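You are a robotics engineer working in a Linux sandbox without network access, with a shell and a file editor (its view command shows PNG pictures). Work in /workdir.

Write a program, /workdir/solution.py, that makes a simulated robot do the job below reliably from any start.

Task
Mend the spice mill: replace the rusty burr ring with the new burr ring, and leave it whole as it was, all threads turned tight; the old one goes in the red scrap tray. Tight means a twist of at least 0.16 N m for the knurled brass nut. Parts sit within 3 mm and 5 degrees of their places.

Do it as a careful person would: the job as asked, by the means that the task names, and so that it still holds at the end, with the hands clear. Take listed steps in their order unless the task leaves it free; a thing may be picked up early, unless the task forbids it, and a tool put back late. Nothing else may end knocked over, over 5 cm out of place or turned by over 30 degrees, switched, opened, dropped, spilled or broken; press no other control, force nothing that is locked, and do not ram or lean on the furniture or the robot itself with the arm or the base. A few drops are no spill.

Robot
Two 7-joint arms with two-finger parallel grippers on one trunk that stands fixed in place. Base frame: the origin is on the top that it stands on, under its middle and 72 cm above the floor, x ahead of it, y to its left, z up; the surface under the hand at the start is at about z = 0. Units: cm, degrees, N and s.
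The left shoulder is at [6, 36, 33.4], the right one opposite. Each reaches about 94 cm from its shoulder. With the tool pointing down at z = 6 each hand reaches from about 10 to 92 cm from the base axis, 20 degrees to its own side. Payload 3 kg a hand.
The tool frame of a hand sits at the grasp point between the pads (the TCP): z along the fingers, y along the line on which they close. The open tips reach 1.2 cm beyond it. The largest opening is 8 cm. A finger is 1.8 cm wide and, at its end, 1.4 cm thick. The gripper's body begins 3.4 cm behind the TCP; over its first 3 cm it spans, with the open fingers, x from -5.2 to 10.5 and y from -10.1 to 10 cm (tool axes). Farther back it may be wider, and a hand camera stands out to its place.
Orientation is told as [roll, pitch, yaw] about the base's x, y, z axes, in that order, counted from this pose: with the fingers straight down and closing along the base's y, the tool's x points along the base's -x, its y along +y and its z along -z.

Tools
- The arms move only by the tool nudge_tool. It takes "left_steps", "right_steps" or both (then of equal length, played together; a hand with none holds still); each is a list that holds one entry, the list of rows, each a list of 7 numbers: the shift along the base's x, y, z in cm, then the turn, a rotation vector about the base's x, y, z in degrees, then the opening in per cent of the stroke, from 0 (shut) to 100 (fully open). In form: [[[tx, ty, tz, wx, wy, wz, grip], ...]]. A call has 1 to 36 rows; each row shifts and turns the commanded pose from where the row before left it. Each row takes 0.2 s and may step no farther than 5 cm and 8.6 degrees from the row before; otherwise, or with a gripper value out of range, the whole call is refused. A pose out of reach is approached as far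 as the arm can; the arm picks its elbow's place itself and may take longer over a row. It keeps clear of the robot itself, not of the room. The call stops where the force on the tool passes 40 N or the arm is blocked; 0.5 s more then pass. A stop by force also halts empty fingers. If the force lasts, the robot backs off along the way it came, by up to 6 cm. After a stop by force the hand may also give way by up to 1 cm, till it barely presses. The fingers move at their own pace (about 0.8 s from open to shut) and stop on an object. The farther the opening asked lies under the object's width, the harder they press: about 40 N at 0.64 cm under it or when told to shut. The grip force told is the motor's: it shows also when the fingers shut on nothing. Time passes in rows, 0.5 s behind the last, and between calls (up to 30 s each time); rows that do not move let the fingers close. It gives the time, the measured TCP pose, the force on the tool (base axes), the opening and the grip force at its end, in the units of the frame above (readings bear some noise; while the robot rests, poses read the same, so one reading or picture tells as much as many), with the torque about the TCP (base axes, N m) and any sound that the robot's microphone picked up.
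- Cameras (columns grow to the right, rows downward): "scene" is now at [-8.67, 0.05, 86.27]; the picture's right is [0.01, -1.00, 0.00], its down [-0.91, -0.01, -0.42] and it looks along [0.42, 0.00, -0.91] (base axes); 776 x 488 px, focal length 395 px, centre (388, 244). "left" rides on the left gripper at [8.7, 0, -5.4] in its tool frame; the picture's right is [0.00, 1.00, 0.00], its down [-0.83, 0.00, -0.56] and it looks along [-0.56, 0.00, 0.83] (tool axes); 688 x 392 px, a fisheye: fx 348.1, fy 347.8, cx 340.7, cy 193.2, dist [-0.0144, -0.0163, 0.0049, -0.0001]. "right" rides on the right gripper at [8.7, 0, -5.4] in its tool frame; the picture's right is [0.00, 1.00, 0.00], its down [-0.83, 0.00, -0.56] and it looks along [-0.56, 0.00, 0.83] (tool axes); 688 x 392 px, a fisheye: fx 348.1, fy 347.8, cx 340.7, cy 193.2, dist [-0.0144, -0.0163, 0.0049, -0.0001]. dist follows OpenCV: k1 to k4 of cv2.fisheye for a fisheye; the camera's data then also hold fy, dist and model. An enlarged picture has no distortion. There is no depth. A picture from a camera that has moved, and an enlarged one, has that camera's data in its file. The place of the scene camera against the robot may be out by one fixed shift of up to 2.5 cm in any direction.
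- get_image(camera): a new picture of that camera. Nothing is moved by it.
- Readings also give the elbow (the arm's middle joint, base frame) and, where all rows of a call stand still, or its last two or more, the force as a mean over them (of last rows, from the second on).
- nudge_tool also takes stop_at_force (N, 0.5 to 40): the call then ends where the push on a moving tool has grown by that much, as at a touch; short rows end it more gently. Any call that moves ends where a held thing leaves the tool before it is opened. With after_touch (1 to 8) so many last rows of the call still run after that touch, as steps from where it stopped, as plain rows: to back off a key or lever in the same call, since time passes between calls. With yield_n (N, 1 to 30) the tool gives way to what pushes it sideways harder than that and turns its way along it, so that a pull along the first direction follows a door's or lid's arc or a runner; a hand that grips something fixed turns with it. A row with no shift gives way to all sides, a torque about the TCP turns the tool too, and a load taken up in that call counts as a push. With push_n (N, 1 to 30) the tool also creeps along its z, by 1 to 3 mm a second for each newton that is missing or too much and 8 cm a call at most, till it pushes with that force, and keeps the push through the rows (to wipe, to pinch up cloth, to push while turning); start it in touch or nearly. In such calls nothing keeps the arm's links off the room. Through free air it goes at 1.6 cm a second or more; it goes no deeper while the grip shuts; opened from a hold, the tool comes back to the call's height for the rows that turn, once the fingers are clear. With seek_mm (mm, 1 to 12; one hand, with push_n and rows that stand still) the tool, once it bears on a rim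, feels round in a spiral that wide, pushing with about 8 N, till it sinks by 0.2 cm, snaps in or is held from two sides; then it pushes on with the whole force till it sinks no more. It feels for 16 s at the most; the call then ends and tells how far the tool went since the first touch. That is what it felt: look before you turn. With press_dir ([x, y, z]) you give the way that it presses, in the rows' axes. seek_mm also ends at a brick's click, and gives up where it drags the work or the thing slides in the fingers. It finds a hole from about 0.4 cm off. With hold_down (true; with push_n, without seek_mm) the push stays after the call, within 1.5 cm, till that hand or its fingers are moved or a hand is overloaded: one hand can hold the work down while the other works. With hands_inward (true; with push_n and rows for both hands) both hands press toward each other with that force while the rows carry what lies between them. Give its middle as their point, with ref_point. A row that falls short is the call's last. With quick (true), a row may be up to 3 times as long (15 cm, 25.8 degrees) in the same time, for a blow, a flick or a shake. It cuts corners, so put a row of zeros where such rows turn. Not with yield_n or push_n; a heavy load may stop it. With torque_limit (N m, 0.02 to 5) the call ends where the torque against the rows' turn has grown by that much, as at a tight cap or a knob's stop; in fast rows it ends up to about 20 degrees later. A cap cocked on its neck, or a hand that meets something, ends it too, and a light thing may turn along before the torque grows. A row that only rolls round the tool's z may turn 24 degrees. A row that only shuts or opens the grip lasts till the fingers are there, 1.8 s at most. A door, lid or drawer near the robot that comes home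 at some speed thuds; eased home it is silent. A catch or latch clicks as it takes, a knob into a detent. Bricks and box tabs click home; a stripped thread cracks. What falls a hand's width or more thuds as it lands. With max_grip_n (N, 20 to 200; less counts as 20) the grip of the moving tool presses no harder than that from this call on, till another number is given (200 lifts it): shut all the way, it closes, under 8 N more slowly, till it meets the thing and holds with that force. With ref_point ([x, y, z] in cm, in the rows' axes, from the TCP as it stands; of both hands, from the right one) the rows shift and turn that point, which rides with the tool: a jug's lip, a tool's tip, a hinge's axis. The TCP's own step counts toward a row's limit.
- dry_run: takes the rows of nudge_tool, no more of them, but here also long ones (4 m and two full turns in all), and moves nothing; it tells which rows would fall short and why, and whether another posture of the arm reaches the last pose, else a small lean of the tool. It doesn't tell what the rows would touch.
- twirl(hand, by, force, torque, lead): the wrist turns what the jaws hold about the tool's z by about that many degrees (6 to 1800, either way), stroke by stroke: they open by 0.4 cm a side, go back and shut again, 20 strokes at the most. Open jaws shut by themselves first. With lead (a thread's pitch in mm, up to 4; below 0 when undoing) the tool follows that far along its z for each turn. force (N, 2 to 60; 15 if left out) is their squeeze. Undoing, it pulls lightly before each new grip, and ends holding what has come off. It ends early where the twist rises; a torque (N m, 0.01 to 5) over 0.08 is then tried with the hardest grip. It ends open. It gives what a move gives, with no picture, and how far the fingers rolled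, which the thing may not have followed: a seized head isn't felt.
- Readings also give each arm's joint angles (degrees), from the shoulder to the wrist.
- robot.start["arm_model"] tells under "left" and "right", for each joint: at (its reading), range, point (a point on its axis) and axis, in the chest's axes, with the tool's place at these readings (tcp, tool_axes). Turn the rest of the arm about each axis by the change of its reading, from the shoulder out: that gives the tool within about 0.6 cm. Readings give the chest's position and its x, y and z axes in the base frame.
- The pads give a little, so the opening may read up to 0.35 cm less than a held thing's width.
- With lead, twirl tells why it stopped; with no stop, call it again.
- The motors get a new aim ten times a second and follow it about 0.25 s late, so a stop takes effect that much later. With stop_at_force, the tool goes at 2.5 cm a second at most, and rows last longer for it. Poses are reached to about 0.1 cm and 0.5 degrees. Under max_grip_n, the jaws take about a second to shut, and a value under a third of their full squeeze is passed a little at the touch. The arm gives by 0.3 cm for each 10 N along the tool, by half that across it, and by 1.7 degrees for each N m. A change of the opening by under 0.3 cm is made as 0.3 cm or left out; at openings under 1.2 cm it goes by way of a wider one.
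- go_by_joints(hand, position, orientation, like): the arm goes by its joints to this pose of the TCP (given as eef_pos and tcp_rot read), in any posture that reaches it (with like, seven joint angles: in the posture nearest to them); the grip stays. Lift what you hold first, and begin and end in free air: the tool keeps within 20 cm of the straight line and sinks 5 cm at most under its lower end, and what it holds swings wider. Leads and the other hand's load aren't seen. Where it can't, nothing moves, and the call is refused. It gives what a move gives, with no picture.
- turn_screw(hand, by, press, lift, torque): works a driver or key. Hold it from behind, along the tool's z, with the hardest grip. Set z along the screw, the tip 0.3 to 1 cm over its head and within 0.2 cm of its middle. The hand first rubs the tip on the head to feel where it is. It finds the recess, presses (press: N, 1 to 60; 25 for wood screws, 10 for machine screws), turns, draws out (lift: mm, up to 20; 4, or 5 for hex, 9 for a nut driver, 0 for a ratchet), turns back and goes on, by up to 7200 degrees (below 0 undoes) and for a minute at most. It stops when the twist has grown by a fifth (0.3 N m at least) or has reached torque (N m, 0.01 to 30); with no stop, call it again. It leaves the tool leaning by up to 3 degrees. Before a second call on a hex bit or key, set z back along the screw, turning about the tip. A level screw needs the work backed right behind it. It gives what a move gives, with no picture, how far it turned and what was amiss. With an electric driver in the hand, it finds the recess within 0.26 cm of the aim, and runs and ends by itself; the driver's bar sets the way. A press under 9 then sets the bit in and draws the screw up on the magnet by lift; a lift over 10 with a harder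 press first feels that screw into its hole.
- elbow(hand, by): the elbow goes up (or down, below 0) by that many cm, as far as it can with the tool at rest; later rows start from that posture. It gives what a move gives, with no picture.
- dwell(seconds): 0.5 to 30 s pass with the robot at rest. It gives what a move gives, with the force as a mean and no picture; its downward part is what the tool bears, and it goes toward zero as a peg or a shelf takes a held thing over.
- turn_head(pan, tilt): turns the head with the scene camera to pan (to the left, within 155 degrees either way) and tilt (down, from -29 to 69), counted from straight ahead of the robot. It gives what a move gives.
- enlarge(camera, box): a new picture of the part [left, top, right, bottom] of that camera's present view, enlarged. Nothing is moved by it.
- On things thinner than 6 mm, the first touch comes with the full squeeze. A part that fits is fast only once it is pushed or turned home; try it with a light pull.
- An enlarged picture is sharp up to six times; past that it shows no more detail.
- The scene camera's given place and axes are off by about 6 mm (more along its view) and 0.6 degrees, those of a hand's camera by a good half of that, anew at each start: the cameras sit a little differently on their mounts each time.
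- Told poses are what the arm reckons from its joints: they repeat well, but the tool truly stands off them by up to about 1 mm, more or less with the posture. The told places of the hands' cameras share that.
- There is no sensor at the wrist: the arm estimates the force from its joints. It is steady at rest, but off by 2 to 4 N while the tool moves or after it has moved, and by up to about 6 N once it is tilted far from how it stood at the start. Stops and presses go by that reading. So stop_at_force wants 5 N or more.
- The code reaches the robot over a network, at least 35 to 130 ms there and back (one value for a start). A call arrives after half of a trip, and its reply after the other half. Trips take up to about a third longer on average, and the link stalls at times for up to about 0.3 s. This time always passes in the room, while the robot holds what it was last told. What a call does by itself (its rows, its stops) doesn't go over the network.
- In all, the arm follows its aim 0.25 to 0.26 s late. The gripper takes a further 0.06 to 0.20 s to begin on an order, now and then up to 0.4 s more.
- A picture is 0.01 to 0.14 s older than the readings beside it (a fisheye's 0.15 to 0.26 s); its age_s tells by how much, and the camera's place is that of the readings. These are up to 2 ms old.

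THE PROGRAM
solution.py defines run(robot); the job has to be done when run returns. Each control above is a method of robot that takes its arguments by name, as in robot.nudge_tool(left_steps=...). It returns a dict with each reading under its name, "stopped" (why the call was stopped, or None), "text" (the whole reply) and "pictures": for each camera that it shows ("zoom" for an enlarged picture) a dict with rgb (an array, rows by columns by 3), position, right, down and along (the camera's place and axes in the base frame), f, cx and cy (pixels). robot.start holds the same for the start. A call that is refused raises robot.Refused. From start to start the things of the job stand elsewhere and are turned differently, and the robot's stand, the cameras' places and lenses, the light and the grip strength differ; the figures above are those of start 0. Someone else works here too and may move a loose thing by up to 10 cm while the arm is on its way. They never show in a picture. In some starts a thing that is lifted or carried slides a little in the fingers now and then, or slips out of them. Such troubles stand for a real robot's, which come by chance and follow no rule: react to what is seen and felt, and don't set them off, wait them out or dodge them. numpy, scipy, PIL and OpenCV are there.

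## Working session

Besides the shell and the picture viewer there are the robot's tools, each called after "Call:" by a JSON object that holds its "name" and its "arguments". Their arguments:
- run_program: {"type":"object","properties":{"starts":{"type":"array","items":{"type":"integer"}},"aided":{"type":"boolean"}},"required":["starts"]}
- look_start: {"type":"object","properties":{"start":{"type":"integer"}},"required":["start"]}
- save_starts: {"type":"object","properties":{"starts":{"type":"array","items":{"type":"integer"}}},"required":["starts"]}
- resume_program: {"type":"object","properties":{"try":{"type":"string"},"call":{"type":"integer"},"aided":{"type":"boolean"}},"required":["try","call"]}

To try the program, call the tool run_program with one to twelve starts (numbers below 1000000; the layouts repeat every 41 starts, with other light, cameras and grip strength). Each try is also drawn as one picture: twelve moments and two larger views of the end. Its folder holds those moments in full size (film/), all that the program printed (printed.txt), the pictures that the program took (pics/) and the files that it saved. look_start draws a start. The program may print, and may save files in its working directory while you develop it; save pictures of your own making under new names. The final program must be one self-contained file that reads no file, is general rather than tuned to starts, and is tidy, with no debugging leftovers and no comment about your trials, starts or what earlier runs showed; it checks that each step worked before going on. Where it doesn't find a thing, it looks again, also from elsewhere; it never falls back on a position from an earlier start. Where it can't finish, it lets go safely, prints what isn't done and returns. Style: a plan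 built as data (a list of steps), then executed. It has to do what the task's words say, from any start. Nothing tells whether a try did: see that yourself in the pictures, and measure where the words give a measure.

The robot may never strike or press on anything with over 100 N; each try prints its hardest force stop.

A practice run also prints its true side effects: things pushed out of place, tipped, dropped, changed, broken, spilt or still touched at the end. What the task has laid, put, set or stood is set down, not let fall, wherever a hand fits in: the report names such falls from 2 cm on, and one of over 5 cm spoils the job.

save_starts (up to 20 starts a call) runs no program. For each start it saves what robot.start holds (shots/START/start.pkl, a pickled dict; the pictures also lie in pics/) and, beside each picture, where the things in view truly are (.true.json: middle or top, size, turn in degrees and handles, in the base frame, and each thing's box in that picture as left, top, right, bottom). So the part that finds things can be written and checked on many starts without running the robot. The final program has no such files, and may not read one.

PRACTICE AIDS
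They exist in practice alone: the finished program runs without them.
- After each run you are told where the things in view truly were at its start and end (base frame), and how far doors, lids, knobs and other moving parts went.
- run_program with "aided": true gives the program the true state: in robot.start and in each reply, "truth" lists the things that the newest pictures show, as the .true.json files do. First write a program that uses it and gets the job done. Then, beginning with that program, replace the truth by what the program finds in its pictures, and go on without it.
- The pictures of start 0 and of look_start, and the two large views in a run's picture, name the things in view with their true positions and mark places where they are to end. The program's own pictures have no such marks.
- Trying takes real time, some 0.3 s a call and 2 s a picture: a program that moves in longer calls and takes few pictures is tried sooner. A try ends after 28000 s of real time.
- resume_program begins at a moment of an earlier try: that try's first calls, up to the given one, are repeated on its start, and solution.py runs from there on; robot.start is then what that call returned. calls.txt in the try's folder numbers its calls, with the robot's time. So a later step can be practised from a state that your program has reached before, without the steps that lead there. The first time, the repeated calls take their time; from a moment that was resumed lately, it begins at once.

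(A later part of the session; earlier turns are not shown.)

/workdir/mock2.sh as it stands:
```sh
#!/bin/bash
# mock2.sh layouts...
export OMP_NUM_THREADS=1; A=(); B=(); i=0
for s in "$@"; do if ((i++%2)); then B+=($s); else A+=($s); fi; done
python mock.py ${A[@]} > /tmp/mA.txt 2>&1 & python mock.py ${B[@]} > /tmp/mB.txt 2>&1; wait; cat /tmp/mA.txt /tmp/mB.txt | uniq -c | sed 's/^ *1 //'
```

```bash
cd /workdir && cat src/p5.py
```

```text
# ------------------------------------------------------------------ the parts

@dataclass(eq=False)
class Grip(Pose):
    """A pose of the TCP in a part's frame, and the part's width between the jaws."""
    width: float = 0.0


def grips(width, height, tilts, yaws, aside=0.0):
    """Grips at that height on a part that stands upright, or as low as the table lets the hand."""
    return [Grip(np.array([aside, 0, max(height, least_height(tool_axes(0, tilt)))]), tool_axes(yaw, tilt), width)
            for tilt in tilts for yaw in yaws]


def rest(shape, tipped_by):
    """The pose of a shape that is tipped by this rotation vector and lies on the table, over the origin."""
    axes = turn(tipped_by)
    return Pose(np.r_[-(axes @ shape.ball()[0])[:2], -(shape.cloud() @ axes[2]).min()], axes)


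@dataclass(eq=False)
class Part:
    name: str
    shape: Shape
    level: float            # the height of its foot in the mill
    entry: float            # how far above that level its close fit begins
    grips: list             # those that suit the work on the mill
    handles: list           # more grips, good for carrying only
    waist: Grip             # where it is taken when it has tipped over
    rests: tuple = ([0, 90, 0], [0, 180, 0])    # how it may be tipped when it has fallen
    marks: tuple = ()       # more rims, which tell its two ends apart
    period: int = 0         # the turn after which it looks the same; 0 if it is round
    thread: float = 0.0     # how far above its level it sinks no more without being turned
    sag: float = 12.0       # how far it may lean in the fingers and still be put in
    pose: Pose = None       # where it stands; in the mill's frame while it is on the mill
    on_mill: bool = False
    fitted: bool = False    # it is home in the mill, and tight if it has a thread
    astray: bool = False
    trail: list = field(default_factory=list)   # where it went missing, then the false leads

    @property
    def tipped(self):
        return self.pose.lean > 25

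    @property
    def site(self):
        """The name of the thing that a hand comes close to when it takes the part."""
        return "mill" if self.on_mill else self.name

    def seats(self):
        """The poses, in the mill's frame, in which it belongs there."""
        return [Pose(UP * self.level, spin(yaw)) for yaw in range(0, 360, self.period or 360)]

    def go_astray(self, pose):
        self.astray = True
        self.trail.append(pose)

    def righting_grips(self, pose):
        """Grips on the part as it lies so, and costs that grow as the wrist falls short of setting it upright."""
        axis, waist, choices = pose.axes[:, 2], pose.apply(self.waist.place), []
        for yaw in heading(axis) + np.arange(0, 360, 30 if axis[2] < -0.95 else 180):
            for tilt in np.linspace(*TILTS, 5):
                axes = tool_axes(yaw, tilt)
                place = waist - axes[:, 2] * max(0.4, 0.7 * self.waist.width - 3)
                tool = pose.inverse() @ Pose(place, axes).raised(max(0, least_height(axes) - place[2]))
                choices.append(Grip(tool.place, tool.axes, self.waist.width))
        tilts = np.array([righting_tilt(grip.inverse()) for grip in choices])
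        return choices, np.abs(tilts - np.clip(tilts, *TILTS)) / 5


def make_parts():
    around, fine, slants = np.arange(0, 360, 30), np.arange(7.5, 360, 15), [-28, -14, 0, 22, 45, 55]
    across = np.arange(-24, 25, 12)
    # The shaft stands too tall for a hand that comes from above, so a ring is taken at a slant,
    # with one of its lugs in the camera's sight.
    ring = dict(shape=RING, level=9.0, entry=1.0, period=180,
                grips=grips(4.12, 2.5, [45], lattice([90, 270], np.arange(-37.5, 38, 15)).sum(1)),
                handles=grips(4.12, 2.4, slants, fine), waist=Grip(UP * 1.2, width=4.12))
    parts = [Part("new ring", **ring), Part("rusty ring", **ring),
             Part("hopper", HOPPER, 9.0, 1.0, grips(5.73, 5.3, [0], around),
                  grips(5.73, 5.0, [-30, 0, 30, 55], around), Grip(UP * 2.65, width=5.73),
                  marks=((2.56, 0), (2.88, 0), (2.93, 0.65), (1.65, 2.27), (1.65, 2.58), (2.56, 3.54), (2.95, 4.8))),
             Part("crank", CRANK, 14.8, 1.4, grips(2.52, 1.4, [0], across),
                  grips(2.52, 1.5, slants, [*across, *across + 180]) + grips(2.2, 2.9, slants, around, 7.55),
                  Grip(np.array([7.55, 0, 2.5]), width=2.2), period=360, sag=25,
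                  rests=([0, 0, 0], [90, 0, 0], [-90, 0, 0])),
             Part("nut", NUT, 16.2, 1.2, grips(2.62, 1.4, [0], around),
                  grips(2.62, 1.4, slants, fine), Grip(UP * 0.95, width=2.62),
                  marks=((0.4, 0), (0.87, 0), (0.87, 0.4)), thread=0.55)]
    for part in parts[1:]:
        part.pose, part.on_mill, part.fitted = part.seats()[0], True, True
    return {part.name: part for part in parts}


# -------------------------------------------------------------------- the job

FAINT = 0.28        # the share of its edges at which a thing counts as seen just where it is known to be,
SURE = 0.42         # near where it is expected,
CERTAIN = 0.57      # and anywhere else
AWKWARD = 3.5       # the cost of a posture above which a part is better handed on
PITCH = 0.1         # of the nut's thread
THREAD_TURNS = 5    # the nut takes more than these to come down on the crank
TIGHT = 0.26        # N m; well above the 0.16 asked for, well below what strips the thread
ATTEMPTS = 12
BLOT = Shape(tubes=[(0, 1.2, -1.2, 1.2)])   # keeps the search off a false lead


class Job:
    """What is known about the things on the table, and the steps of the work."""

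    def __init__(self, robot):
        self.link = Link(robot)
        self.scene = Camera(self.link, "scene")
        self.hands = [Hand(self.link, name) for name in ("left", "right")]
        self.body = [*MAST, *(hand.arm.base for hand in self.hands)]
        self.parts = make_parts()
        self.mill = self.tray = self.leaflet = None
        self.bare, self.walls = np.zeros(MAP.shape[:2], bool), []
        self.worker = None      # the hand that has measured the mill where it now stands
        self.outlook = 0        # how often the cameras have been given other places

    # ---- what stands where

    def mill_shape(self):
        shape = MILL
        for part in self.parts.values():
            if part.on_mill and part.shape is not RING:
                shape = shape.topped(part.shape, part.pose.place[2], part.pose.yaw)
        return shape

    def where(self, part):
        return self.mill @ part.pose if part.on_mill else part.pose

    def holder(self, part):
        return next((hand for hand in self.hands if hand.load is part), None)

    def other(self, hand):
        return next(other for other in self.hands if other is not hand)

    def in_tray(self, pose):
        return bool(self.tray) and (np.abs(self.tray.local(pose.place)[:2]) < TRAY_HALF - 1.5).all()

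    def standing(self, pose):
        """The pose of a part that stands there, on the table or in the tray."""
        return Pose.upright(*pose.place[:2], TRAY_FLOOR * self.in_tray(pose), pose.yaw)

    def things(self, *left_out):
        """The (shape, pose) pairs of all that stands on the table, but for those named."""
        things = {name: (part.shape, part.pose) for name, part in self.parts.items()
                  if not (part.on_mill or part.astray or self.holder(part))}
        things.update(mill=(self.mill_shape(), self.mill), tray=(TRAY, self.tray), leaflet=(LEAFLET, self.leaflet))
        return [thing for name, thing in things.items() if thing[1] and name not in left_out]

    def fixtures(self, hand):
        return [*MAST, *self.walls, *self.other(hand).arm.obstacle(self.other(hand).home)]

    # ---- ways

    def landings(self, hand, goals, site):
        """The costs and postures of coming down on the goals; the hand may come close to the thing named as site."""
        costs, postures = hand.arm.landings(goals, self.fixtures(hand) + self.things(site),
                                            [TABLE, *self.things()], hand.bulk())
        for posture in hand.barred:
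            costs[np.abs(postures - posture).max(1) < 12] += 20
        return costs, postures

    def grip_costs(self, hand, poses, choices, site):
        """For each pose of a part (rows) and each grip (columns): the cost of having the hand there."""
        goals = [pose @ grip for pose in poses for grip in choices]
        return self.landings(hand, goals, site)[0].reshape(len(poses), -1)

    def pick_costs(self, hand, part, choices):
        return self.grip_costs(hand, [self.where(part)], choices, part.site)[0]

    def seat_costs(self, hand, part):
        return self.grip_costs(hand, [self.mill @ seat for seat in part.seats()], part.grips, "mill").min(0)

    def tray_places(self):
        return [self.tray @ Pose(UP * TRAY_FLOOR, spin(yaw)) for yaw in range(0, 360, 15)]

    def tray_costs(self, hand, choices):
        return self.grip_costs(hand, self.tray_places(), choices, "tray").min(0)

    def travel(self, hand, posture, goal=None):
        hand.rise()
        *stops, last = hand.arm.route(hand.joints, posture, [TABLE, *self.fixtures(hand), *self.things()], hand.bulk())
        for stop in stops:
            hand.swing(stop)
        hand.swing(last, goal)
        hand.arm.snags = 0

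    def go_home(self, hand):
        if not hand.at_home:
            self.travel(hand, hand.home)

    def approach(self, hand, goals, site, onward=0):
        """Takes the hand above the handiest of the goals and returns that one's index; `onward` adds to their costs."""
        self.go_home(self.other(hand))
        for _ in range(3):
            costs, postures = self.landings(hand, goals, site)
            costs = costs + onward + np.abs(postures - hand.joints).max(1) / 200
            best = int(np.argmin(costs))
            if np.isinf(costs[best]):
                break
            hand.landing = postures[best]
            try:
                self.travel(hand, hand.landing, goals[best].raised(LIFT))
            except OutOfReach as trouble:
                print(f"Trying another posture: {trouble}")
                hand.barred.append(hand.landing)
            else:
                hand.hover = hand.pose.place[2]
                return best
        raise OutOfReach(f"the {hand.name} hand cannot get at the {site}")

    # ---- looking

    def cameras_aloft(self):
        """All cameras, with the hands' ones high above the table."""
        for hand in self.hands:
            self.go_home(hand)
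        return [*self.hands, self.scene]

    def look_elsewhere(self, missing):
        """Gives all cameras another outlook for the next try."""
        self.outlook += 1
        away = (-1) ** (self.outlook + 1)
        self.link.call("turn_head", pan=8 * away * self.outlook, tilt=62)
        self.scene.picture()
        for hand in self.hands:
            hand.home = hand.home + away * np.array([-25, 8, 0, 0, 0, -8, 0])
        raise Setback(f"the {missing} is not in sight")

    def outlooks(self, place):
        """Sets of pictures, each with the place that it is aimed at, that show ever more round a place."""
        yield [(hand.picture(), place) for hand in self.hands if not hand.at_home]
        for aims in ([place], place + circle(22, count=6)):
            yield [(camera.close_up(aim + UP * 4, 18), aim) for camera in self.cameras_aloft() for aim in aims]

    def hunt(self, name, last, look, enough=CERTAIN):
        """Looks round the last pose of a thing till `look`, given a picture and its aim, is sure enough."""
        for outlook in self.outlooks(last.place * [1, 1, 0]):
            quality, pose = best_of(look(view, aim) for view, aim in outlook)
            if quality > enough:
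                return pose
        return self.look_elsewhere(name)

    def confirm(self, shape, leads, yaw_span):
        """The pose of a shape, from close-ups of the places in which the cameras seem to show it."""
        for camera, (score, place) in leads:
            if score > 0.2:
                quality, pose = locate(camera.close_up(place + shape.ball()[0], 12), shape, Pose(place), 3.5, yaw_span)
                if quality > SURE:
                    return self.standing(pose)
        return None

    def identify(self, view, part, place, radius, taken=()):
        """How well the picture shows a part near a place, upright or tipped over, and its pose."""
        def in_front(pieces):
            return [piece for piece in pieces if clearance([piece], view.eye[None])]

        # What is known to stand there is taken a little too large, so that its edges are not mistaken for the part's.
        others = [(shape.grown(0.5), pose) for shape, pose in [*self.things(part.name, "tray"), *in_front(self.body)]]
        arms = in_front(piece for hand in self.hands for piece in hand.arm.obstacle(hand.joints))
        floor, taken = self.standing(Pose(place)).place, [*others, *arms, *view.blinds, *taken]
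        shape = part.shape if part.shape.limbs else replace(part.shape.round(), rims=[*part.shape.rims, *part.marks])
        found = [locate(view, part.shape, Pose(floor), radius, part.period / 2, others, taken)]
        for tipped_by in part.rests:
            found += locate_tipped(view, shape, rest(shape, tipped_by), floor, radius, others, taken)
        found = [(quality, pose) for quality, pose in found
                 if pose and len(view.outline(shape, pose, others)[0]) > 0.6 * len(view.outline(shape, pose)[0])]
        return max(found, key=lambda result: evidence(view, shape, result[1], others), default=(0.0, None))

    def resting(self, part, seen):
        """The pose of a part that was seen so, brought down on the table or the tray."""
        if seen.lean < 25:
            return self.standing(seen)
        return seen.raised(self.standing(seen).place[2] - seen.apply(part.shape.cloud())[:, 2].min())

    def perch(self, part):
        """The pose, in the mill's frame, of a part that has fallen on to the shaft; None if it is not there."""
        hand, (middle, radius) = self.mill_hand(), part.shape.ball()
        seat = self.mill @ part.seats()[0].raised(part.thread)
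        self.approach(hand, [seat @ grip for grip in part.grips], "mill")
        view = hand.wide_view(seat.place + UP * middle[2], radius + middle[0] + 1.5)
        quality, seen = locate(view, part.shape, seat.raised(part.entry / 2), 0.4, part.period / 2,
                               [(MILL, self.mill)], rise=part.entry / 2 + 0.2)
        if quality > SURE and apart(seen, seat) < 0.6 and seen.place[2] > seat.place[2] - 0.4:
            return self.mill.inverse() @ seen
        return None

    def recover(self, part):
        """Finds a part that has dropped or been moved: caught on the mill's shaft, or on the table."""
        last, *false_leads = part.trail
        over_mill = apart(last, self.mill) < 4 and last.place[2] > part.level - 1
< truncated lines 297-463 >
...    # The fingertips stay well above the crank, which they would drag round.
        hand.jaws(nut.waist.width + PLAY)
        hand.feel(Pose(self.mill.place + UP * (nut.pose.place[2] + 1.6), tool_axes(hand.pose.yaw)))
        stopped = hand.do("twirl", hand=hand.name, by=by, force=20, lead=np.sign(by) * 10 * PITCH, **limit)
        turns = max(abs(self.link.readings["fingers rolled"]) / 360, 0.3)
        nut.pose = Pose(UP * np.clip(nut.pose.place[2] - np.sign(by) * turns * PITCH, nut.level, nut.level + nut.thread))
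        return stopped, turns

    def unscrew(self, hand, nut):
        """Turns the nut off, gently near the thread's end where it may jam, till a light pull lifts it."""
        while nut.fitted:
            left = THREAD_TURNS - (nut.pose.place[2] - nut.level) / PITCH
            stopped, turns = self.twirl(hand, nut, -360 * min(3, left))
            nut.fitted = left - turns > 0.5 and "come off" not in stopped
        for _ in range(3 * THREAD_TURNS):
            hand.jaws(0)
            if not hand.feel(hand.pose.raised(1.5), 0.15):
                return
            self.twirl(hand, nut, -240, torque=0.08)
        raise Setback("the nut does not come off")

    def set_down(self, hand, target):
        """Lowers the load on to the target, lets go, rises and sees that it stands there."""
        part, goal, leeway = hand.load, target @ hand.hold.inverse(), 0.7 if hand.grip else 1.5
        if hand.feel(goal.raised(leeway + 0.3)):
            raise Setback(f"something is in the way of the {part.name}")
        hand.feel(goal.raised(-min(leeway / 2, goal.place[2] - self.standing(target).place[2] - least_height(goal.axes))), 0.2)
        if hand.held.place[2] - target.place[2] > leeway:
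            raise Setback(f"the {part.name} does not come to rest where it should")
        hand.release()
        part.pose = target
        hand.rise()
        self.sight(hand, part)

    def spots(self, hands):
        """Bare places on the table that suit these hands, the most promising first."""
        roomy = share(self.bare, annulus(1, 7)) > 0.95
        places = MAP[::6, ::6][roomy[::6, ::6]]
        costs = np.linalg.norm(places - self.mill.place, axis=1) / 20 + np.maximum(12 - places[:, 0], 0) / 3
        for hand in hands:
            reach = np.linalg.norm(places - hand.arm.base[1].place, axis=1)
            costs += (np.maximum(np.abs(reach - 52) - 12, 0) / 6) ** 2
        for shape, pose in [*self.things(), *self.walls]:
            costs += crowding(shape.distance(pose.local(places + UP)), 20 if shape is RING else 15, 6)
        costs += crowding(clearance(self.body, places[:, None] + UP), 24, 8)
        while np.isfinite(costs).any():
            place = places[np.argmin(costs)]
            costs[np.linalg.norm(places - place, axis=1) < 7] = np.inf
            yield place

    def park(self, hand, taker=None, choices=(), onward=0):
        """Sets the load down on the table, where the taker can have it by one of these grips."""
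        part, stance, best = hand.load, hand.stance(), (np.inf, None, None)
        rests = stance if stance.lean > 45 else Pose.upright(*stance.place[:2], 0, stance.yaw)
        if rests.lean > 45:
            taker, (choices, onward) = hand, part.righting_grips(rests)
        for tried, place in zip(range(40), self.spots({hand, taker or hand})):
            spots, further = [Pose(place, spin(yaw)) for yaw in range(0, 360, 30)], 0
            costs = self.grip_costs(hand, spots, [stance @ hand.hold.inverse()], "table")[:, 0]
            if taker and costs.min() < best[0]:
                further = self.grip_costs(taker, [spot @ rests for spot in spots], choices, "table")
                further = (further + onward - np.min(onward)).min(1)
            best = min(best, ((costs + further).min(), spots, further), key=lambda option: option[0])
            if best[0] < 0.8 + 0.25 * tried:
                break
        _, spots, further = best
        if not spots:
            raise OutOfReach(f"there is no place for the {part.name}")
        self.bare = self.bare & (np.linalg.norm(MAP - spots[0].place, axis=-1) > 1.5)
        spot = spots[self.approach(hand, [spot @ stance @ hand.hold.inverse() for spot in spots], "table", further)]
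        self.check_hold(hand)
        self.set_down(hand, spot @ hand.stance())

    def handiest(self, part, choices, onward=0):
        """The least cost of taking a part by one of these grips, and the hand that has it."""
        return min((((self.pick_costs(hand, part, choices) + onward).min(), hand) for hand in self.hands),
                   key=lambda option: option[0])

    def bring(self, hand, part, choices, onward):
        """Gets a part into this hand by one of these grips; if it has tipped or stands badly, by way of the table."""
        if np.isinf(onward).all():
            raise OutOfReach(f"the {hand.name} hand cannot take the {part.name} where it belongs")

        def stands_well():
            cost = (self.pick_costs(hand, part, choices) + onward - onward.min()).min()
            return cost <= AWKWARD or cost <= self.handiest(part, part.handles)[0] + AWKWARD / 2

        well_placed = part.on_mill
        for _ in range(8):
            holder = self.holder(part)
            if holder is hand and any(grip is hand.grip for grip in choices):
                return
            if holder:
                self.park(holder, hand, choices, onward)
                well_placed = True
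            elif part.tipped or not (well_placed or stands_well()):
                self.fetch(part)
            else:
                self.pick(hand, part, choices, onward)
        raise Setback(f"the {part.name} will not stand upright")

    def insert(self, hand, seat):
        """Lowers the load into its seat, feeling for the fit."""
        part = hand.load
        if hand.feel((seat @ hand.hold.inverse()).raised(part.entry + 1.2)):
            raise self.misfit(hand, "does not pass the shaft")
        self.check_hold(hand)
        home = seat.place[2] + part.thread
        for yaw in (0, 2.5, -2.5, 5, -5) if part.period else (0, 0):
            goal = seat @ Pose.upright(0, 0, 0, yaw) @ hand.hold.inverse()
            hand.feel(goal.raised(part.entry + 0.3))
            if not hand.feel(goal.raised(-0.9), 0.2):
                raise self.misfit(hand, "meets no seat")
            if hand.held.place[2] - home < 0.2:
                return
            if "sank" in hand.rows(np.zeros(6), 3, push_n=8, seek_mm=3, press_dir=-UP) and hand.held.place[2] - home < 0.35:
                return
        raise self.misfit(hand, "does not go home")

    def misfit(self, hand, how):
        """A setback after which the load is taken afresh and the mill measured anew."""
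        hand.grip = self.worker = None
        return Setback(f"the {hand.load.name} {how}")

    def tighten(self, hand, nut):
        """Turns the nut, which sits on the start of its thread, down till it is tight."""
        turns = 0
        while turns < 2 * THREAD_TURNS:
            stopped, made = self.twirl(hand, nut, 1080, torque=TIGHT)
            turns += made
            if "torque asked for" in stopped:
                if turns < THREAD_TURNS:
                    self.twirl(hand, nut, -360 * min(turns, 3))
                    raise Setback("the nut binds before it is down")
                return
        raise Setback("the nut does not draw tight")

    # ---- the steps

    def raise_hands(self):
        """Takes the hands up, and finds where their cameras sit."""
        for hand in self.hands:
            hand.jaws(STROKE)
            hand.swing(hand.home)
            hand.mount = mount_from_fingers(hand.picture())

    def survey(self):
        sights = [(camera, Overhead(camera.picture())) for camera in self.cameras_aloft()]
        overheads, ring = [overhead for _, overhead in sights], self.parts["new ring"]
        self.bare = self.bare | bare_table(overheads)
        if not self.bare.any():
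            self.look_elsewhere("table")
        sides = table_sides(self.bare)
        self.walls = [(WALL, Pose(way * (reach + 8 * (abs(way @ sides[0][0]) < 0.5)),
                                  spin(heading(way)))) for way, reach in sides[1:]]
        inside = np.all([MAP @ way < reach + 1 for way, reach in sides], 0)
        self.leaflet = self.leaflet or spot_leaflet(overheads, self.bare, inside)
        score, tray = best_of(map(spot_tray, overheads))
        self.tray = self.tray or (tray if score > 0.3 else None)
        self.mill = self.mill or self.confirm(
            self.mill_shape(), [(camera, peak(spot_mill(overhead, self.bare))) for camera, overhead in sights], 180)
        ring.pose = ring.pose or self.confirm(
            RING, [(camera, peak(spot_ring(overhead, inside))) for camera, overhead in sights], 90)
        found = {"mill": self.mill, ring.name: ring.pose, "tray": self.tray, "leaflet": self.leaflet or self.outlook > 1}
        for name in found:
            if not found[name]:
                self.look_elsewhere(name)
        for hand in self.hands:
            # An idle arm that faces the mill leaves the most room round it.
            hand.home[0] = hand.arm.bearing(self.mill.place)

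    def mill_hand(self):
        """The hand that works on the mill; it is chosen, and the mill measured, if that is still to do."""
        def efforts():
            return {hand: sum(min(self.seat_costs(hand, part).min(), 50) for part in list(self.parts.values())[1:])
                    for hand in self.hands}

        if self.worker:
            return self.worker
        self.let_go()
        costs = efforts()
        while not self.worker:
            hand = min(costs, key=costs.get)
            self.gauge(hand)
            costs = efforts()
            if costs[hand] < min(costs.values()) + AWKWARD:
                self.worker = hand
        return self.worker

    def take_off(self, name):
        """Stands a part of the mill on a free place of the table, also if it has dropped on the way."""
        part = self.parts[name]
        if part.on_mill:
            self.pick(self.mill_hand(), part, part.grips)
        elif not self.holder(part) and (part.trail or part.tipped or self.in_tray(part.pose)):
            self.fetch(part)
        self.let_go()

    def over_tray(self, hand):
        """Takes the load above the tray and returns its place there."""
        places = self.tray_places()
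        return places[self.approach(hand, [place @ hand.hold.inverse() for place in places], "tray")]

    def scrap(self, name):
        part = self.parts[name]
        if part.on_mill:
            self.pick(self.mill_hand(), part, part.grips)
        hand = self.holder(part)
        if not hand and self.in_tray(part.pose):
            return
        if not hand or self.tray_costs(hand, [hand.hold.inverse()])[0] > AWKWARD:
            costs = {hand: self.tray_costs(hand, part.handles) for hand in self.hands}
            hand = min(costs, key=lambda hand: costs[hand].min())
            self.bring(hand, part, part.handles, costs[hand])
        self.over_tray(hand)
        self.sight_tray()
        place = self.over_tray(hand)
        self.check_hold(hand)
        self.set_down(hand, place)
        self.sight_tray()
        if not self.in_tray(part.pose):
            raise Setback(f"the {name} is not in the tray")

    def put_on(self, name):
        part, hand = self.parts[name], self.mill_hand()
        if not part.fitted:
            self.bring(hand, part, part.grips, self.seat_costs(hand, part))
            seats = part.seats()
            seat = seats[self.approach(hand, [self.mill @ seat @ hand.hold.inverse() for seat in seats], "mill")]
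            self.check_hold(hand)
            self.check_mill(hand)
            self.insert(hand, self.mill @ seat)
            hand.release()
            part.pose, part.on_mill = seat.raised(part.thread), True
            if part.thread:
                self.tighten(hand, part)
                hand.jaws(hand.width + PLAY)
            part.pose, part.fitted = seat, True
            hand.rise()
            if not part.thread:
                self.check_seat(hand, part)

    def check_seat(self, hand, part):
        """Makes sure that a part which the hand has left sits in the mill."""
        pose, (middle, radius) = self.where(part), part.shape.ball()
        view = hand.close_up(pose.apply(middle), radius + 1.5)
        quality, seen = locate(view, part.shape, pose, 0.5, others=[(MILL, self.mill)], rise=0.5)
        if quality < SURE or abs(seen.place[2] - pose.place[2]) > 0.6:
            part.on_mill = part.fitted = False
            part.go_astray(pose)
            raise Setback(f"the {part.name} does not sit in the mill")

    def withdraw(self):
        self.cameras_aloft()

    # ---- trouble

    def settle(self):
        """Clears up after a setback: empty hands open, all hands rise, and lost parts are looked for."""
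        for hand in self.hands:
            if not hand.load and hand.opening == 0 and hand.gap > 0.5:
                hand.jaws(hand.gap + PLAY)
            hand.rise()
        for part in self.parts.values():
            if part.astray:
                self.recover(part)

    def let_go(self):
        """Sets down whatever the hands hold."""
        for hand in self.hands:
            if hand.load:
                self.park(hand)


PLAN = [
    ("raise the hands", Job.raise_hands),
    ("find the mill, the new ring and the tray", Job.survey),
    ("measure the mill", Job.mill_hand),
    ("unscrew the nut", Job.take_off, "nut"),
    ("take off the crank", Job.take_off, "crank"),
    ("take off the hopper", Job.take_off, "hopper"),
    ("put the rusty ring in the scrap tray", Job.scrap, "rusty ring"),
    ("put the new ring in the mill", Job.put_on, "new ring"),
    ("put the hopper back", Job.put_on, "hopper"),
    ("put the crank back", Job.put_on, "crank"),
    ("screw the nut on tight", Job.put_on, "nut"),
    ("take the hands away", Job.withdraw),
]
RETREAT = [
    ("set down what is held", Job.let_go),
    ("take the hands away", Job.withdraw),
]


def attempt(job, title, action, *arguments):
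    """Runs a step until it has worked, and tells whether it has."""
    for _ in range(ATTEMPTS):
        try:
            job.settle()
            action(job, *arguments)
            return True
        except Setback as setback:
            print(f"{title}: {setback}")
    return False


def give_up(job, steps):
    """Stops looking for lost parts, retreats and tells what is left undone."""
    for part in job.parts.values():
        if part.astray:
            part.astray, part.pose = False, None
    for step in RETREAT:
        attempt(job, *step)
    print("Not done:", "; ".join(title for title, *_ in steps))


def run(robot):
    job = Job(robot)
    for done, step in enumerate(PLAN):
        if not attempt(job, *step):
            give_up(job, PLAN[done:])
            return
    print("The mill is mended.")
```

```bash
cd /workdir && sed -n 290,470p src/p5.py
```

```text
            return self.mill.inverse() @ seen
        return None

    def recover(self, part):
        """Finds a part that has dropped or been moved: caught on the mill's shaft, or on the table."""
        last, *false_leads = part.trail
        over_mill = apart(last, self.mill) < 4 and last.place[2] > part.level - 1
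        pose = self.perch(part) if over_mill and len(false_leads) < 2 else None
        part.on_mill = bool(pose)
        if not pose:
            taken = [(BLOT, Pose(lead.apply(part.shape.ball()[0]))) for lead in false_leads]
            part.trail = [last]     # should the hunt fail, all leads get another chance
            seen = self.hunt(part.name, last, lambda view, aim: self.identify(view, part, aim, 15, taken))
            pose, part.trail = self.resting(part, seen), [last, *false_leads]
        part.pose, part.astray = pose, False

    def sight(self, hand, part):
        """Measures a part that rests under the hand, off the mill."""
        believed, (middle, radius) = part.pose, part.shape.ball()
        view = hand.wide_view(believed.apply(middle), radius + 2.5)
        if part.trail or believed.lean > 1:
            quality, seen = self.identify(view, part, believed.apply(middle), 2 + radius)
        else:
            quality, seen = locate(view, part.shape, believed, 3, part.period / 2, self.things(part.name, "tray"))
        if quality < SURE:
            part.go_astray(believed)
            raise Setback(f"the {part.name} is not where it was")
        part.pose, part.trail = self.resting(part, seen), []
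        if not part.tipped:
            part.pose.axes = spin(believed.yaw + (wrap(seen.yaw - believed.yaw, part.period) if part.period else 0))

    def sight_mill(self, hand, yaw_span=0):
        """The pose of the mill under the hand; if it is gone from there, it is looked for and the step begun anew."""
        shape = self.mill_shape()
        quality, seen = locate(hand.close_up(self.mill.apply(UP * 8), 10), shape, self.mill, 3, yaw_span)
        if quality < (FAINT if quality and apart(seen, self.mill) < 0.35 else SURE):
            self.worker = None
            self.mill = self.standing(self.hunt(
                "mill", self.mill, lambda view, aim: locate(view, shape, Pose(aim, self.mill.axes), 13), SURE))
            raise Setback("the mill is not where it was")
        return self.standing(seen)

    def sight_tray(self):
        self.tray = self.hunt("tray", self.tray, lambda view, _: spot_tray(Overhead(view)), 0.22)

    def check_mill(self, hand):
        """Makes sure that the mill still stands as it was measured; its crank tells best how it is turned."""
        seen = self.sight_mill(hand, 180 * self.parts["crank"].fitted * (not hand.load))
        if apart(seen, self.mill) > 0.35 or twist(seen, self.mill) > 6:
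            self.mill, self.worker = seen, None
            raise Setback("the mill has been moved")

    def check_hold(self, hand):
        """Measures how the load sits in the fingers, from close by if it is held near its axis."""
        part, quality, seen = hand.load, 0.0, None
        middle, radius = part.shape.ball()
        frames = [(hand.pose.place, hand.width / 2 + 1.3)] * bool(apart(hand.hold.inverse(), ORIGIN) < 4)
        for frame in [*frames, (hand.held.apply(middle), radius + 2)]:
            if quality < SURE:
                view = hand.close_up(*frame)
                hand.check_load()
                quality, seen = best_of([(quality, seen), locate_held(view, part.shape, hand.held, 8 * bool(part.period))])
        if quality > FAINT:
            hand.hold = hand.pose.inverse() @ seen
        if hand.grip:
            slide = hand.hold @ hand.grip
            if quality < SURE or np.linalg.norm(slide.place) > 0.6 or slide.lean > part.sag:
                hand.grip = None
                raise Setback(f"the {part.name} has slid in the fingers")

    def gauge(self, hand):
        """Fits the mill and the hand camera's mount to pictures from all round."""
        shape = self.mill_shape()
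        self.approach(hand, [self.mill @ Pose(UP * 15, tool_axes(yaw)) for yaw in range(0, 360, 15)], "mill")
        self.mill = self.sight_mill(hand, 180 if self.parts["crank"].fitted else 60)
        place, posture, room = hand.pose.place, hand.joints, self.fixtures(hand) + self.things("mill")

        def rolled(roll):
            joints = np.r_[posture[:6], roll]
            return joints, Pose(place, tool_axes(hand.arm.tool(joints).yaw))

        def limit(way):
            roll, middle = posture[6], (hand.arm.low[6] + hand.arm.high[6]) / 2
            while (abs(roll + way - middle) < max(125, abs(roll - middle))
                   and clearance(room, rolled(roll + way)[1].apply(hand.bulk())) > 2.5):
                roll += way
            return roll

        views = []
        for roll in np.linspace(*sorted(map(limit, (-10, 10)), key=lambda roll: abs(roll - posture[6])), 4):
            hand.swing(*rolled(roll))
            views.append(hand.close_up(self.mill.apply(UP * 11), 8))
        sightings = [locate(view, shape, self.mill, 1.2)[1] or self.mill for view in views]
        self.mill = self.standing(Pose(np.mean([pose.place for pose in sightings], 0), self.mill.axes))
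        for reach in (0.4, 0.1):
            self.mill, mount = fit(views, shape, self.mill, (1, 1, 0, 0, 0, 3), (), (0.2,) * 3 + (0.4,) * 3, reach)
        if min(match(view, shape, self.mill) for view in views) < SURE:
            raise Setback("the mill does not look as it should")
        hand.mount = mount

    # ---- handling

    def pick(self, hand, part, choices, onward=0):
        """Takes a part by the handiest of these grips and lifts it."""
        hand.jaws(choices[0].width + PLAY)
        for _ in range(3):
            believed = self.where(part)
            try:
                grip = choices[self.approach(hand, [believed @ grip for grip in choices], part.site, onward)]
            except OutOfReach:
                if part.trail or part.tipped:   # it may have been seen wrongly
                    self.doubt(part)
                raise
            if part.on_mill:
                self.check_mill(hand)
            else:
                self.sight(hand, part)
            pose = self.where(part)
            if abs(pose.lean - believed.lean) > 25:
                raise Setback(f"the {part.name} lies otherwise than it seemed")
            if apart(pose @ grip, believed @ grip) < 1 and twist(pose, believed) < 6:
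                break
        else:
            raise Setback(f"the {part.name} does not keep its place")
        try:
            self.close_on(hand, part, grip)
        except Setback:
            hand.barred.append(hand.landing)
            raise
        askew = part.on_mill and not part.fitted
        if part.thread and part.on_mill:
            self.unscrew(hand, part)
        part.on_mill, part.fitted, part.trail = False, False, []
        hand.load, hand.grip, hand.hold, hand.width = part, None if askew else grip, grip.inverse(), grip.width
        hand.rise()
        self.check_hold(hand)

    def fetch(self, part):
        """Takes a part from the table with the hand that suits, so as to stand it upright somewhere else."""
        choices, onward = part.righting_grips(part.pose) if part.tipped else (part.handles, 0)
        self.pick(self.handiest(part, choices, onward)[1], part, choices, onward)

    def close_on(self, hand, part, grip):
        """Comes down on a part, has a last look at it and shuts the jaws."""
        pose, others = self.where(part), [(MILL, self.mill)]
        if hand.feel((pose @ grip).raised(0.8)):
            raise Setback(f"something is in the way to the {part.name}")
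        view = hand.close_up(pose.apply(grip.place), grip.width / 2 + 1.3)
        seen, _ = fit([view], part.shape, pose, (0.3, 0.3, 0.1, 0, 0, 3 * bool(part.period)), others, reach=0.3)
        if match(view, part.shape, seen, others) < FAINT:
            self.doubt(part)
            raise Setback(f"the {part.name} is not between the fingers")
        if not part.fitted:
            pose = seen.raised(pose.place[2] - seen.place[2])
        elif part.shape is RING:
            # The ring's lugs lie in the slots that the next ring has to find.
            self.mill = Pose(self.mill.place, spin(self.mill.yaw + seen.yaw - pose.yaw))
        hand.feel(pose @ grip, 0.25)
        hand.jaws(0)
        if not -0.3 < hand.gap - grip.width < 0.9:
            self.doubt(part)
            raise Setback(f"the jaws have not closed on the {part.name}")

    def doubt(self, part):
        """Has a part looked for, or the mill measured, anew."""
        if part.fitted:
            self.worker = None
        else:
            part.go_astray(self.where(part))
            part.on_mill = False

    def twirl(self, hand, nut, by, **limit):
        """Turns the nut and follows its height; returns why that stopped and the turns made."""
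        # The fingertips stay well above the crank, which they would drag round.
        hand.jaws(nut.waist.width + PLAY)
        hand.feel(Pose(self.mill.place + UP * (nut.pose.place[2] + 1.6), tool_axes(hand.pose.yaw)))
        stopped = hand.do("twirl", hand=hand.name, by=by, force=20, lead=np.sign(by) * 10 * PITCH, **limit)
        turns = max(abs(self.link.readings["fingers rolled"]) / 360, 0.3)
        nut.pose = Pose(UP * np.clip(nut.pose.place[2] - np.sign(by) * turns * PITCH, nut.level, nut.level + nut.thread))
        return stopped, turns
```

```bash
cd /workdir && cat src/p4.py && ./mock2.sh 0 1
```

```text
# ---------------------------------------------------------- cameras and hands

STROKE = 8.0    # the jaws' widest opening
PLAY = 1.9      # by this much they open wider than a part
TOUCH = 7.0     # the push at which a feeling move ends
TILTS = -28, 45     # so far a hand may lean either way with its fingers down on the table


def righting_tilt(hold):
    """The hand's tilt at which a part that it holds so is upright."""
    return np.degrees(np.arctan2(hold.axes[0, 2], -hold.axes[2, 2]))


class Link:
    """The robot and its latest readings."""

    def __init__(self, robot):
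        self.robot, self.readings = robot, dict(robot.start)

    def call(self, control, **arguments):
        arguments = {key: np.asarray(value).tolist() for key, value in arguments.items()}
        try:
            reply = getattr(self.robot, control)(**arguments)
        except self.robot.Refused as refusal:
            raise OutOfReach(f"{control} was refused: {refusal}") from refusal
        self.readings.update(reply)
        return reply


class Camera:
    """The scene camera, and what the hands' cameras share with it."""

    pose, mount = ORIGIN, None

    def __init__(self, link, name):
        self.link, self.name = link, name
        self.latest = View(link.readings["pictures"][name], self.pose)

    def blinds(self):
        return []

    def picture(self):
        self.link.call("dwell", seconds=0.5)
        shot = self.link.call("get_image", camera=self.name)["pictures"][self.name]
        self.latest = View(shot, self.pose, self.mount, self.blinds())
        return self.latest

    def close_up(self, point, radius):
        """An enlarged picture of what lies within that radius of a point."""
        whole = View(self.latest.shot, self.pose, self.mount)
        half = np.clip(radius * whole.pixels_per_cm(point), 45, whole.size.min() / 2 - 1)
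        middle = np.clip(whole.project(point), half, whole.size - half)
        self.link.call("dwell", seconds=0.5)
        reply = self.link.call("enlarge", camera=self.name, box=np.r_[middle - half, middle + half].astype(int))
        return View(reply["pictures"]["zoom"], self.pose, self.mount, self.blinds())


class Hand(Camera):
    """A gripper with its arm, its camera and the part that it holds."""

    def __init__(self, link, name):
        super().__init__(link, name)
        self.arm, self.mount, self.opening = Arm(link.readings, name), self.latest.mount, self.gap
        self.home = np.array([self.arm.bearing(self.pose.place), -20, 0, 75, 0, 147, 0])
        self.load = self.hold = None    # the part held, and its pose in the tool's frame
        self.grip = None                # how it was taken, as long as it still sits so
        self.width = 0.0                # of the load between the jaws
        self.hover = None               # the height from which the hand has come down
        self.landing = self.home        # the posture in which it was to come down
        self.barred = []                # landing postures that have not worked

    def reading(self, name):
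        return np.array(self.link.readings[f"{self.name}_{name}"], float)

    @property
    def pose(self):
        return Pose(self.reading("eef_pos"),
                    Rotation.from_euler("xyz", self.reading("tcp_rot"), degrees=True).as_matrix() @ TOOL_DOWN)

    @property
    def joints(self):
        return self.reading("joint angles")

    @property
    def gap(self):
        return float(self.reading("finger_gap"))

    @property
    def at_home(self):
        return np.abs(self.joints - self.home).max() < 8

    @property
    def held(self):
        """The pose of the load."""
        return self.pose @ self.hold

    def blinds(self):
        return [(fingers(self.gap), self.pose)] + ([(self.load.shape, self.held)] if self.load else [])

    def bulk(self):
        """Points on the hand and its load, in the tool's frame."""
        return np.vstack([HAND.cloud(), self.hold.apply(self.load.shape.cloud())]) if self.load else HAND.cloud()

    def stance(self):
        """How the hand, facing ahead, can set its load down at the origin: upright, or as nearly so as it may lean."""
        tilt = righting_tilt(self.hold)
        if TILTS[0] - 5 < tilt < TILTS[1] + 13:
            tool = Pose(np.zeros(3), spin(-self.hold.inverse().yaw) @ self.hold.axes.T)
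        else:
            tool = Pose(np.zeros(3), tool_axes(0, np.clip(tilt, *TILTS)))
        height = max(least_height(tool.axes), -tool.apply(self.bulk())[:, 2].min())
        x, y, _ = (tool @ self.hold).apply(self.load.shape.ball()[0])
        return tool.shifted([-x, -y, height]) @ self.hold

    def check_load(self):
        if self.load and self.gap < self.width - 0.6:
            part, self.load = self.load, None
            part.go_astray(self.held)
            raise Setback(f"the {part.name} has slipped out of the fingers")

    def do(self, control, **arguments):
        """Runs a control and returns why it stopped, if it did."""
        self.check_load()
        stopped = self.link.call(control, **arguments)["stopped"]
        self.check_load()
        return stopped or ""

    def rows(self, step, count, **options):
        rows = [[*step, 100 * self.opening / STROKE]] * count
        return self.do("nudge_tool", **{f"{self.name}_steps": [rows]}, **options)

    def jaws(self, opening):
        self.opening = min(opening, STROKE)
        self.rows(np.zeros(6), 1)

    def wide_view(self, point, radius):
        """A close-up for which the empty jaws open wide, where they hide least."""
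        opening = self.opening
        self.jaws(STROKE)
        view = self.close_up(point, radius)
        self.jaws(opening)
        return view

    def release(self):
        self.check_load()
        self.load = None
        self.jaws(self.width + PLAY)

    def move(self, goal, pace=2.0, **options):
        """Takes the TCP straight to the goal, by `pace` cm a row, and returns why it stopped, if it did."""
        here = self.pose
        step = np.r_[goal.place - here.place, Rotation.from_matrix(goal.axes @ here.axes.T).as_rotvec(degrees=True)]
        count = min(36, 1 + int(max(np.linalg.norm(step[:3]) / pace, np.linalg.norm(step[3:]) / 4)))
        return self.rows(step / count, count, **options)

    def feel(self, goal, pace=0.5):
        """Moves towards the goal and tells whether something was in the way."""
        stopped = self.move(goal, pace, stop_at_force=TOUCH)
        if not stopped and np.linalg.norm(self.pose.place - goal.place) > 1:
            self.barred.append(self.landing)
            raise OutOfReach(f"the {self.name} hand falls short")
        return bool(stopped)

    def rise(self):
        """Goes straight back up to the height from which the hand came down."""
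        if self.hover is not None:
            missing = self.hover - self.pose.place[2]
            if missing > 0.5 and self.move(self.pose.raised(missing), 1.5):
                raise Setback("the hand is held back on its way up")

    def swing(self, posture, goal=None):
        """Goes straight to a posture by the joints; `goal` is the TCP's exact pose there."""
        self.hover = None
        for joints, pose in self.legs(posture, goal, 70):
            angles = Rotation.from_matrix(pose.axes @ TOOL_DOWN).as_euler("xyz", degrees=True)
            try:
                stopped = self.do("go_by_joints", hand=self.name, position=pose.place, orientation=angles, like=joints)
            except OutOfReach:
                stopped = self.glide(joints, pose)
            if stopped:
                self.arm.snags += 1
                raise OutOfReach(f"the {self.name} arm was stopped: {stopped}")

    def glide(self, posture, goal):
        """Follows the way of a swing with the TCP, which the robot allows closer to its own body."""
        for _, pose in self.legs(posture, goal, 15):
            stopped = self.move(pose, 3.0)
            if stopped or np.linalg.norm(self.pose.place - pose.place) > 1 or twist(self.pose, pose) > 5:
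                return stopped or "it falls short"
        return ""

    def legs(self, posture, goal, stride):
        """The postures and poses on the way to a posture, at most `stride` degrees apart."""
        count = 1 + int(np.abs((posture - self.joints) * [1, 1, 1, 1, 1, 1, 0.25]).max() / stride)
        legs = [(joints, self.arm.tool(joints)) for joints in np.linspace(self.joints, posture, count + 1)[1:]]
        return [*legs[:-1], (posture, goal or legs[-1][1])]
0 OK r:nut (34,1) r:cra (41,15) r:hop (58,-26) r:rus45 (38,-31) r:new45 r:hop r:cra r:nut swings 43 14s
1 OK r:nut (34,-2) r:cra (46,-14) r:hop (34,25) r:rus44 (14,-12) [new  3] r:new45 (61,-14) r:new44 r:hop r:cra r:nut swings 46 18s
```

```bash
cd /workdir && cat drops.py && cat harness.py && cat lg.sh
```

```text
_D = {}
def _drop(hand, why):
    o = hand.opening
    key = hand.name + '_steps'
    hand.link.call('nudge_tool', **{key: [[[0,0,0,0,0,0, min(100, (hand.gap + 0.8) / 8 * 100)]]]})
    hand.link.call('nudge_tool', **{key: [[[0,0,0,0,0,0,0]]]})
    r = hand.link.call('dwell', seconds=1)
    print('FORCED DROP', why, hand.load.name, 'from', hand.held.place.round(1))
    hand.link.call('get_image', camera='scene'); _truth()
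def _setup(job):
    seed = int(abs(job.link.robot.start['left_eef_pos'][0] * 100 + job.link.robot.start['right_eef_pos'][1] * 7700)) + SALT
    g = np.random.default_rng(seed)
    for i in g.choice(len(CASES), NDROP, replace=False): _D[CASES[i]] = g.uniform(3, 9.5)
    _log('drops', _D)
HOOKS = {0: _setup}
_pick0 = Job.pick
def _pick(self, hand, part, *a):
    _D['from_mill'] = part.fitted
    return _pick0(self, hand, part, *a)
Job.pick = _pick
_rise0 = Hand.rise
def _rise(self):
    if self.load and _D.get('from_mill') and ('lift', self.load.name) in _D:
        h = _D.pop(('lift', self.load.name)); self.move(self.pose.raised(min(h, self.hover - self.pose.place[2])), 1.5); _drop(self, 'lift'); self.check_load()
    return _rise0(self)
Hand.rise = _rise
_ins0 = Job.insert
def _ins(self, hand, seat):
    if ('put', hand.load.name) in _D:
        h = _D.pop(('put', hand.load.name)); hand.move((seat @ hand.hold.inverse()).raised(h), 1.0); _drop(hand, 'put'); hand.check_load()
    return _ins0(self, hand, seat)
Job.insert = _ins
CASES = [('lift', n) for n in ('nut', 'crank', 'hopper', 'rusty ring')] + [('put', n) for n in ('new ring', 'hopper', 'crank', 'nut')]
SALT, NDROP = 0, 3


# ======================= development harness (not part of the final program)
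import pickle as _pk, time as _tm, io as _io, os as _os, sys as _sys, traceback as _tb
np.set_printoptions(precision=2, suppress=True, linewidth=200)
_G = globals(); _S = dict(calls=0, depth=0, truth={}, views=[])
class _P(_pk.Pickler):
    def persistent_id(s, o):
        if isinstance(o, type) and _G.get(o.__name__) is o and o.__module__ == Job.__module__: return o.__name__
        if o is _S.get('robot'): return '#robot'
        for n in ('RING', 'HOPPER', 'CRANK', 'NUT', 'MILL', 'KNOB'):
            if o is _G[n]: return n
    def reducer_override(s, o):
        if _G.get(type(o).__name__) is type(o) and type(o).__module__ == Job.__module__ and not isinstance(o, type):
            d = dict(o.__dict__)
            if type(o) is View: d['tone'] = None; d['maps'] = {}
            return object.__new__, (type(o),), d
        return NotImplemented
class _U(_pk.Unpickler):
    def persistent_load(s, n): return _S.get('robot') if n == '#robot' else _G[n]
def _dump(o, f):
    with open(f, 'wb') as h: _P(h).dump(o)
def _log(*a):
    with open('log.txt', 'a') as f: print(*a, file=f)
def _fp(p): return '(%.2f %.2f %.2f|%.1f^%.1f)' % (*p.place, p.yaw, min(p.lean, 180 - p.lean)) if isinstance(p, Pose) else str(p)
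_call = Link.call
def _logged(self, control, **a):
    before = _tm.process_time() - _S.get('cpu', _tm.process_time())
    try: r = _call(self, control, **a)
    except Setback as e: _log('  REFUSED', e, np.round(a.get('position', 0), 1), np.round(a.get('like', 0))); raise
    _S['calls'] += 1
    _S['cpu'] = _tm.process_time()
    if control == 'twirl' and not _S.get('keys'): _S['keys'] = 1; _log('keys', [k for k in r if not k.startswith(('left', 'right'))])
    for t in r.get('truth') or []: _S['truth'][t['name']] = t
    h = a.get('hand') or ('left' if 'left_steps' in a else 'right' if 'right_steps' in a else None)
    if h and control != 'dry_run':
        opt = {k: v for k, v in a.items() if k in ('stop_at_force', 'seek_mm', 'by', 'push_n', 'yield_n')}
        ex = [l for l in r['text'].split('\n') if 'joints allow' not in l and not l.startswith(('left_', 'right_', 'chest', 'head pan', 'time', 'truth', 'stops so far'))]
        _log('  #%d t%.0f' % (_S['calls'], r['time']), 'cpu%.1f' % before if before > 1 else '', control[:5], h[0], opt or '', r[h + '_eef_pos'], r[h + '_tcp_rot'], 'F', r[h + '_contact_force'], 'gap', r[h + '_finger_gap'],
             ('q %s d%.0f' % (np.round(r[h + '_joint angles']).astype(int), np.abs(r[h + '_joint angles'] - a['like']).max())) if 'like' in a else '', ' | '.join(ex)[:260])
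    elif control in ('enlarge', 'get_image'): _log('  #%d' % _S['calls'], control, a['camera'])
    return r
Link.call = _logged
def _wrapf(name, show):
    f = _G[name]
    def g(*a, **k):
        _S['depth'] += 1
        try: r = f(*a, **k)
        finally: _S['depth'] -= 1
        if not _S['depth']: _log('     ', name, show(a, r))
        return r
    _G[name] = g
_wrapf('locate', lambda a, r: '%s r%s -> %s q %.2f' % (_fp(a[2]), a[3], _fp(r[1]), r[0]))
_wrapf('locate_tipped', lambda a, r: 'lean %.0f r%.0f -> %s q %.2f' % (a[2].lean, a[4], _fp(best_of(r)[1]), best_of(r)[0]))
_wrapf('evidence', lambda a, r: 'match %.0f' % r)
_wrapf('locate_held', lambda a, r: '%s -> %s q %.2f' % (_fp(a[2]), _fp(r[1]), r[0]))
_wrapf('fit', lambda a, r: '%s -> %s' % (_fp(a[2]), _fp(r[0])))
_wrapf('match', lambda a, r: '%.2f' % r)
_wrapf('spot_tray', lambda a, r: '%.2f %s' % (r[0], _fp(r[1])))
_wrapf('mount_from_fingers', lambda a, r: r.place)
def _wrapm(cls, name):
    f = getattr(cls, name)
    def g(self, *a, **k):
        _log('>', name, *[getattr(x, 'name', _fp(x) if isinstance(x, Pose) else x if isinstance(x, str) else '') for x in a])
        try: r = f(self, *a, **k)
        finally:
            if name == 'check_hold' and a[0].load and not any(a[0].grip is x for x in a[0].load.grips): _truth(a[0].load.name)
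        if name == 'identify': _log('      -> %s lean %.0f way %.0f q %.2f' % (_fp(r[1]), r[1].lean, heading(r[1].axes[:, 2]), r[0]) if r[1] else None)
        if name == 'check_hold' and a[0].load: _log('      hold: tcp in part', (lambda g: '%s tilt %.1f' % (_fp(g), np.degrees(np.arcsin(g.axes[2, 0]))))(a[0].hold.inverse()))
        return r
    setattr(cls, name, g)
for _n in ('pick', 'park', 'set_down', 'insert', 'check_hold', 'gauge', 'hunt', 'bring', 'recover', 'check_seat', 'identify', 'tighten', 'perch'):
    if hasattr(Job, _n): _wrapm(Job, _n)
def _keep(name):
    f = getattr(Camera, name)
    def g(self, *a, **k):
        v = f(self, *a, **k)
        with open('views.pkl', 'ab') as h: _pk.dump(dict(call=_S['calls'], cam=self.name, tool=(v.tool.place, v.tool.axes), mount=(v.mount.place, v.mount.axes), shot={k: x for k, x in v.shot.items() if k != 'rgb'}, gap=getattr(self, 'gap', 0), load=(self.load.name, self.held.place, self.held.axes) if getattr(self, 'load', None) else None, truth=dict(_S['truth'])), h)
        return v
    setattr(Camera, name, g)
_keep('picture'); _keep('close_up')
def _truth(only=''):
    _log('   truth', *['%s %s %s%s;' % (n[:9], t.get('centre', t.get('top')), t['yaw'], '^%s' % t['tilt'] if t.get('tilt') else '') for n, t in _S['truth'].items() if all(w in n for w in only.split())])
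def _upgrade(job):
    old, job.parts = job.parts, make_parts()
    for n, p in job.parts.items():
        for k in ('pose', 'on_mill', 'fitted', 'astray', 'trail'): setattr(p, k, getattr(old[n], k))
    for h in job.hands: h.arm = Arm(job.link.readings, h.name); h.width = getattr(h, 'width', 0); h.barred = getattr(h, 'barred', []); h.landing = getattr(h, 'landing', h.home)
    job.body = [*MAST, *(h.arm.base for h in job.hands)]
    job.walls = [(WALL, p) for _, p in job.walls]
def run(robot):
    _S['robot'] = robot; first = 0
    if robot.start['time'] < 1:
        job = Job(robot)
        for t in robot.start.get('truth') or []: _S['truth'][t['name']] = t
    else:
        with open(RESUME, 'rb') as h: job, first, _S['calls'] = _U(h).load()
        job.link.readings.update(robot.start); _upgrade(job); _S['resumed'] = True
        for t in robot.start.get('truth') or []: _S['truth'][t['name']] = t
    for done, step in list(enumerate(PLAN))[first:]:
        _dump((job, done, _S['calls']), 'step%d.pkl' % done); _log('==', done, step[0], 'calls', _S['calls']); _truth()
        if done >= STOP: return
        if done in HOOKS and (_S.get('resumed') or not RESUME) and HOOKS[done](job): return
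        try: ok = attempt(job, *step)
        except Exception: _log(_tb.format_exc()); raise
        if not ok:
            print('NOT DONE at', step[0])
            give_up(job, PLAN[done:])
            return
    _truth(); print('done', job.link.readings['time'])
_print = print
def print(*a, **k):
    _print(*a, **k)
    if 'file' not in k: _log('!!', *a)
RESUME, STOP, HOOKS = None, 99, {}
#!/bin/sh
# lg.sh RUN [from-step] [to-step]  : compact log
awk -v a="${2:-0}" -v b="${3:-99}" '/^== /{s=$2} s>=a && s<=b' runs/$1/log.txt | sed -E 's/\| ?[a-z ]*joints allow a turn[^|]*//g; s/(left|right) joints allow.*//; s/ +/ /g; s/\[ /[/g' | cut -c1-${W:-210}
```

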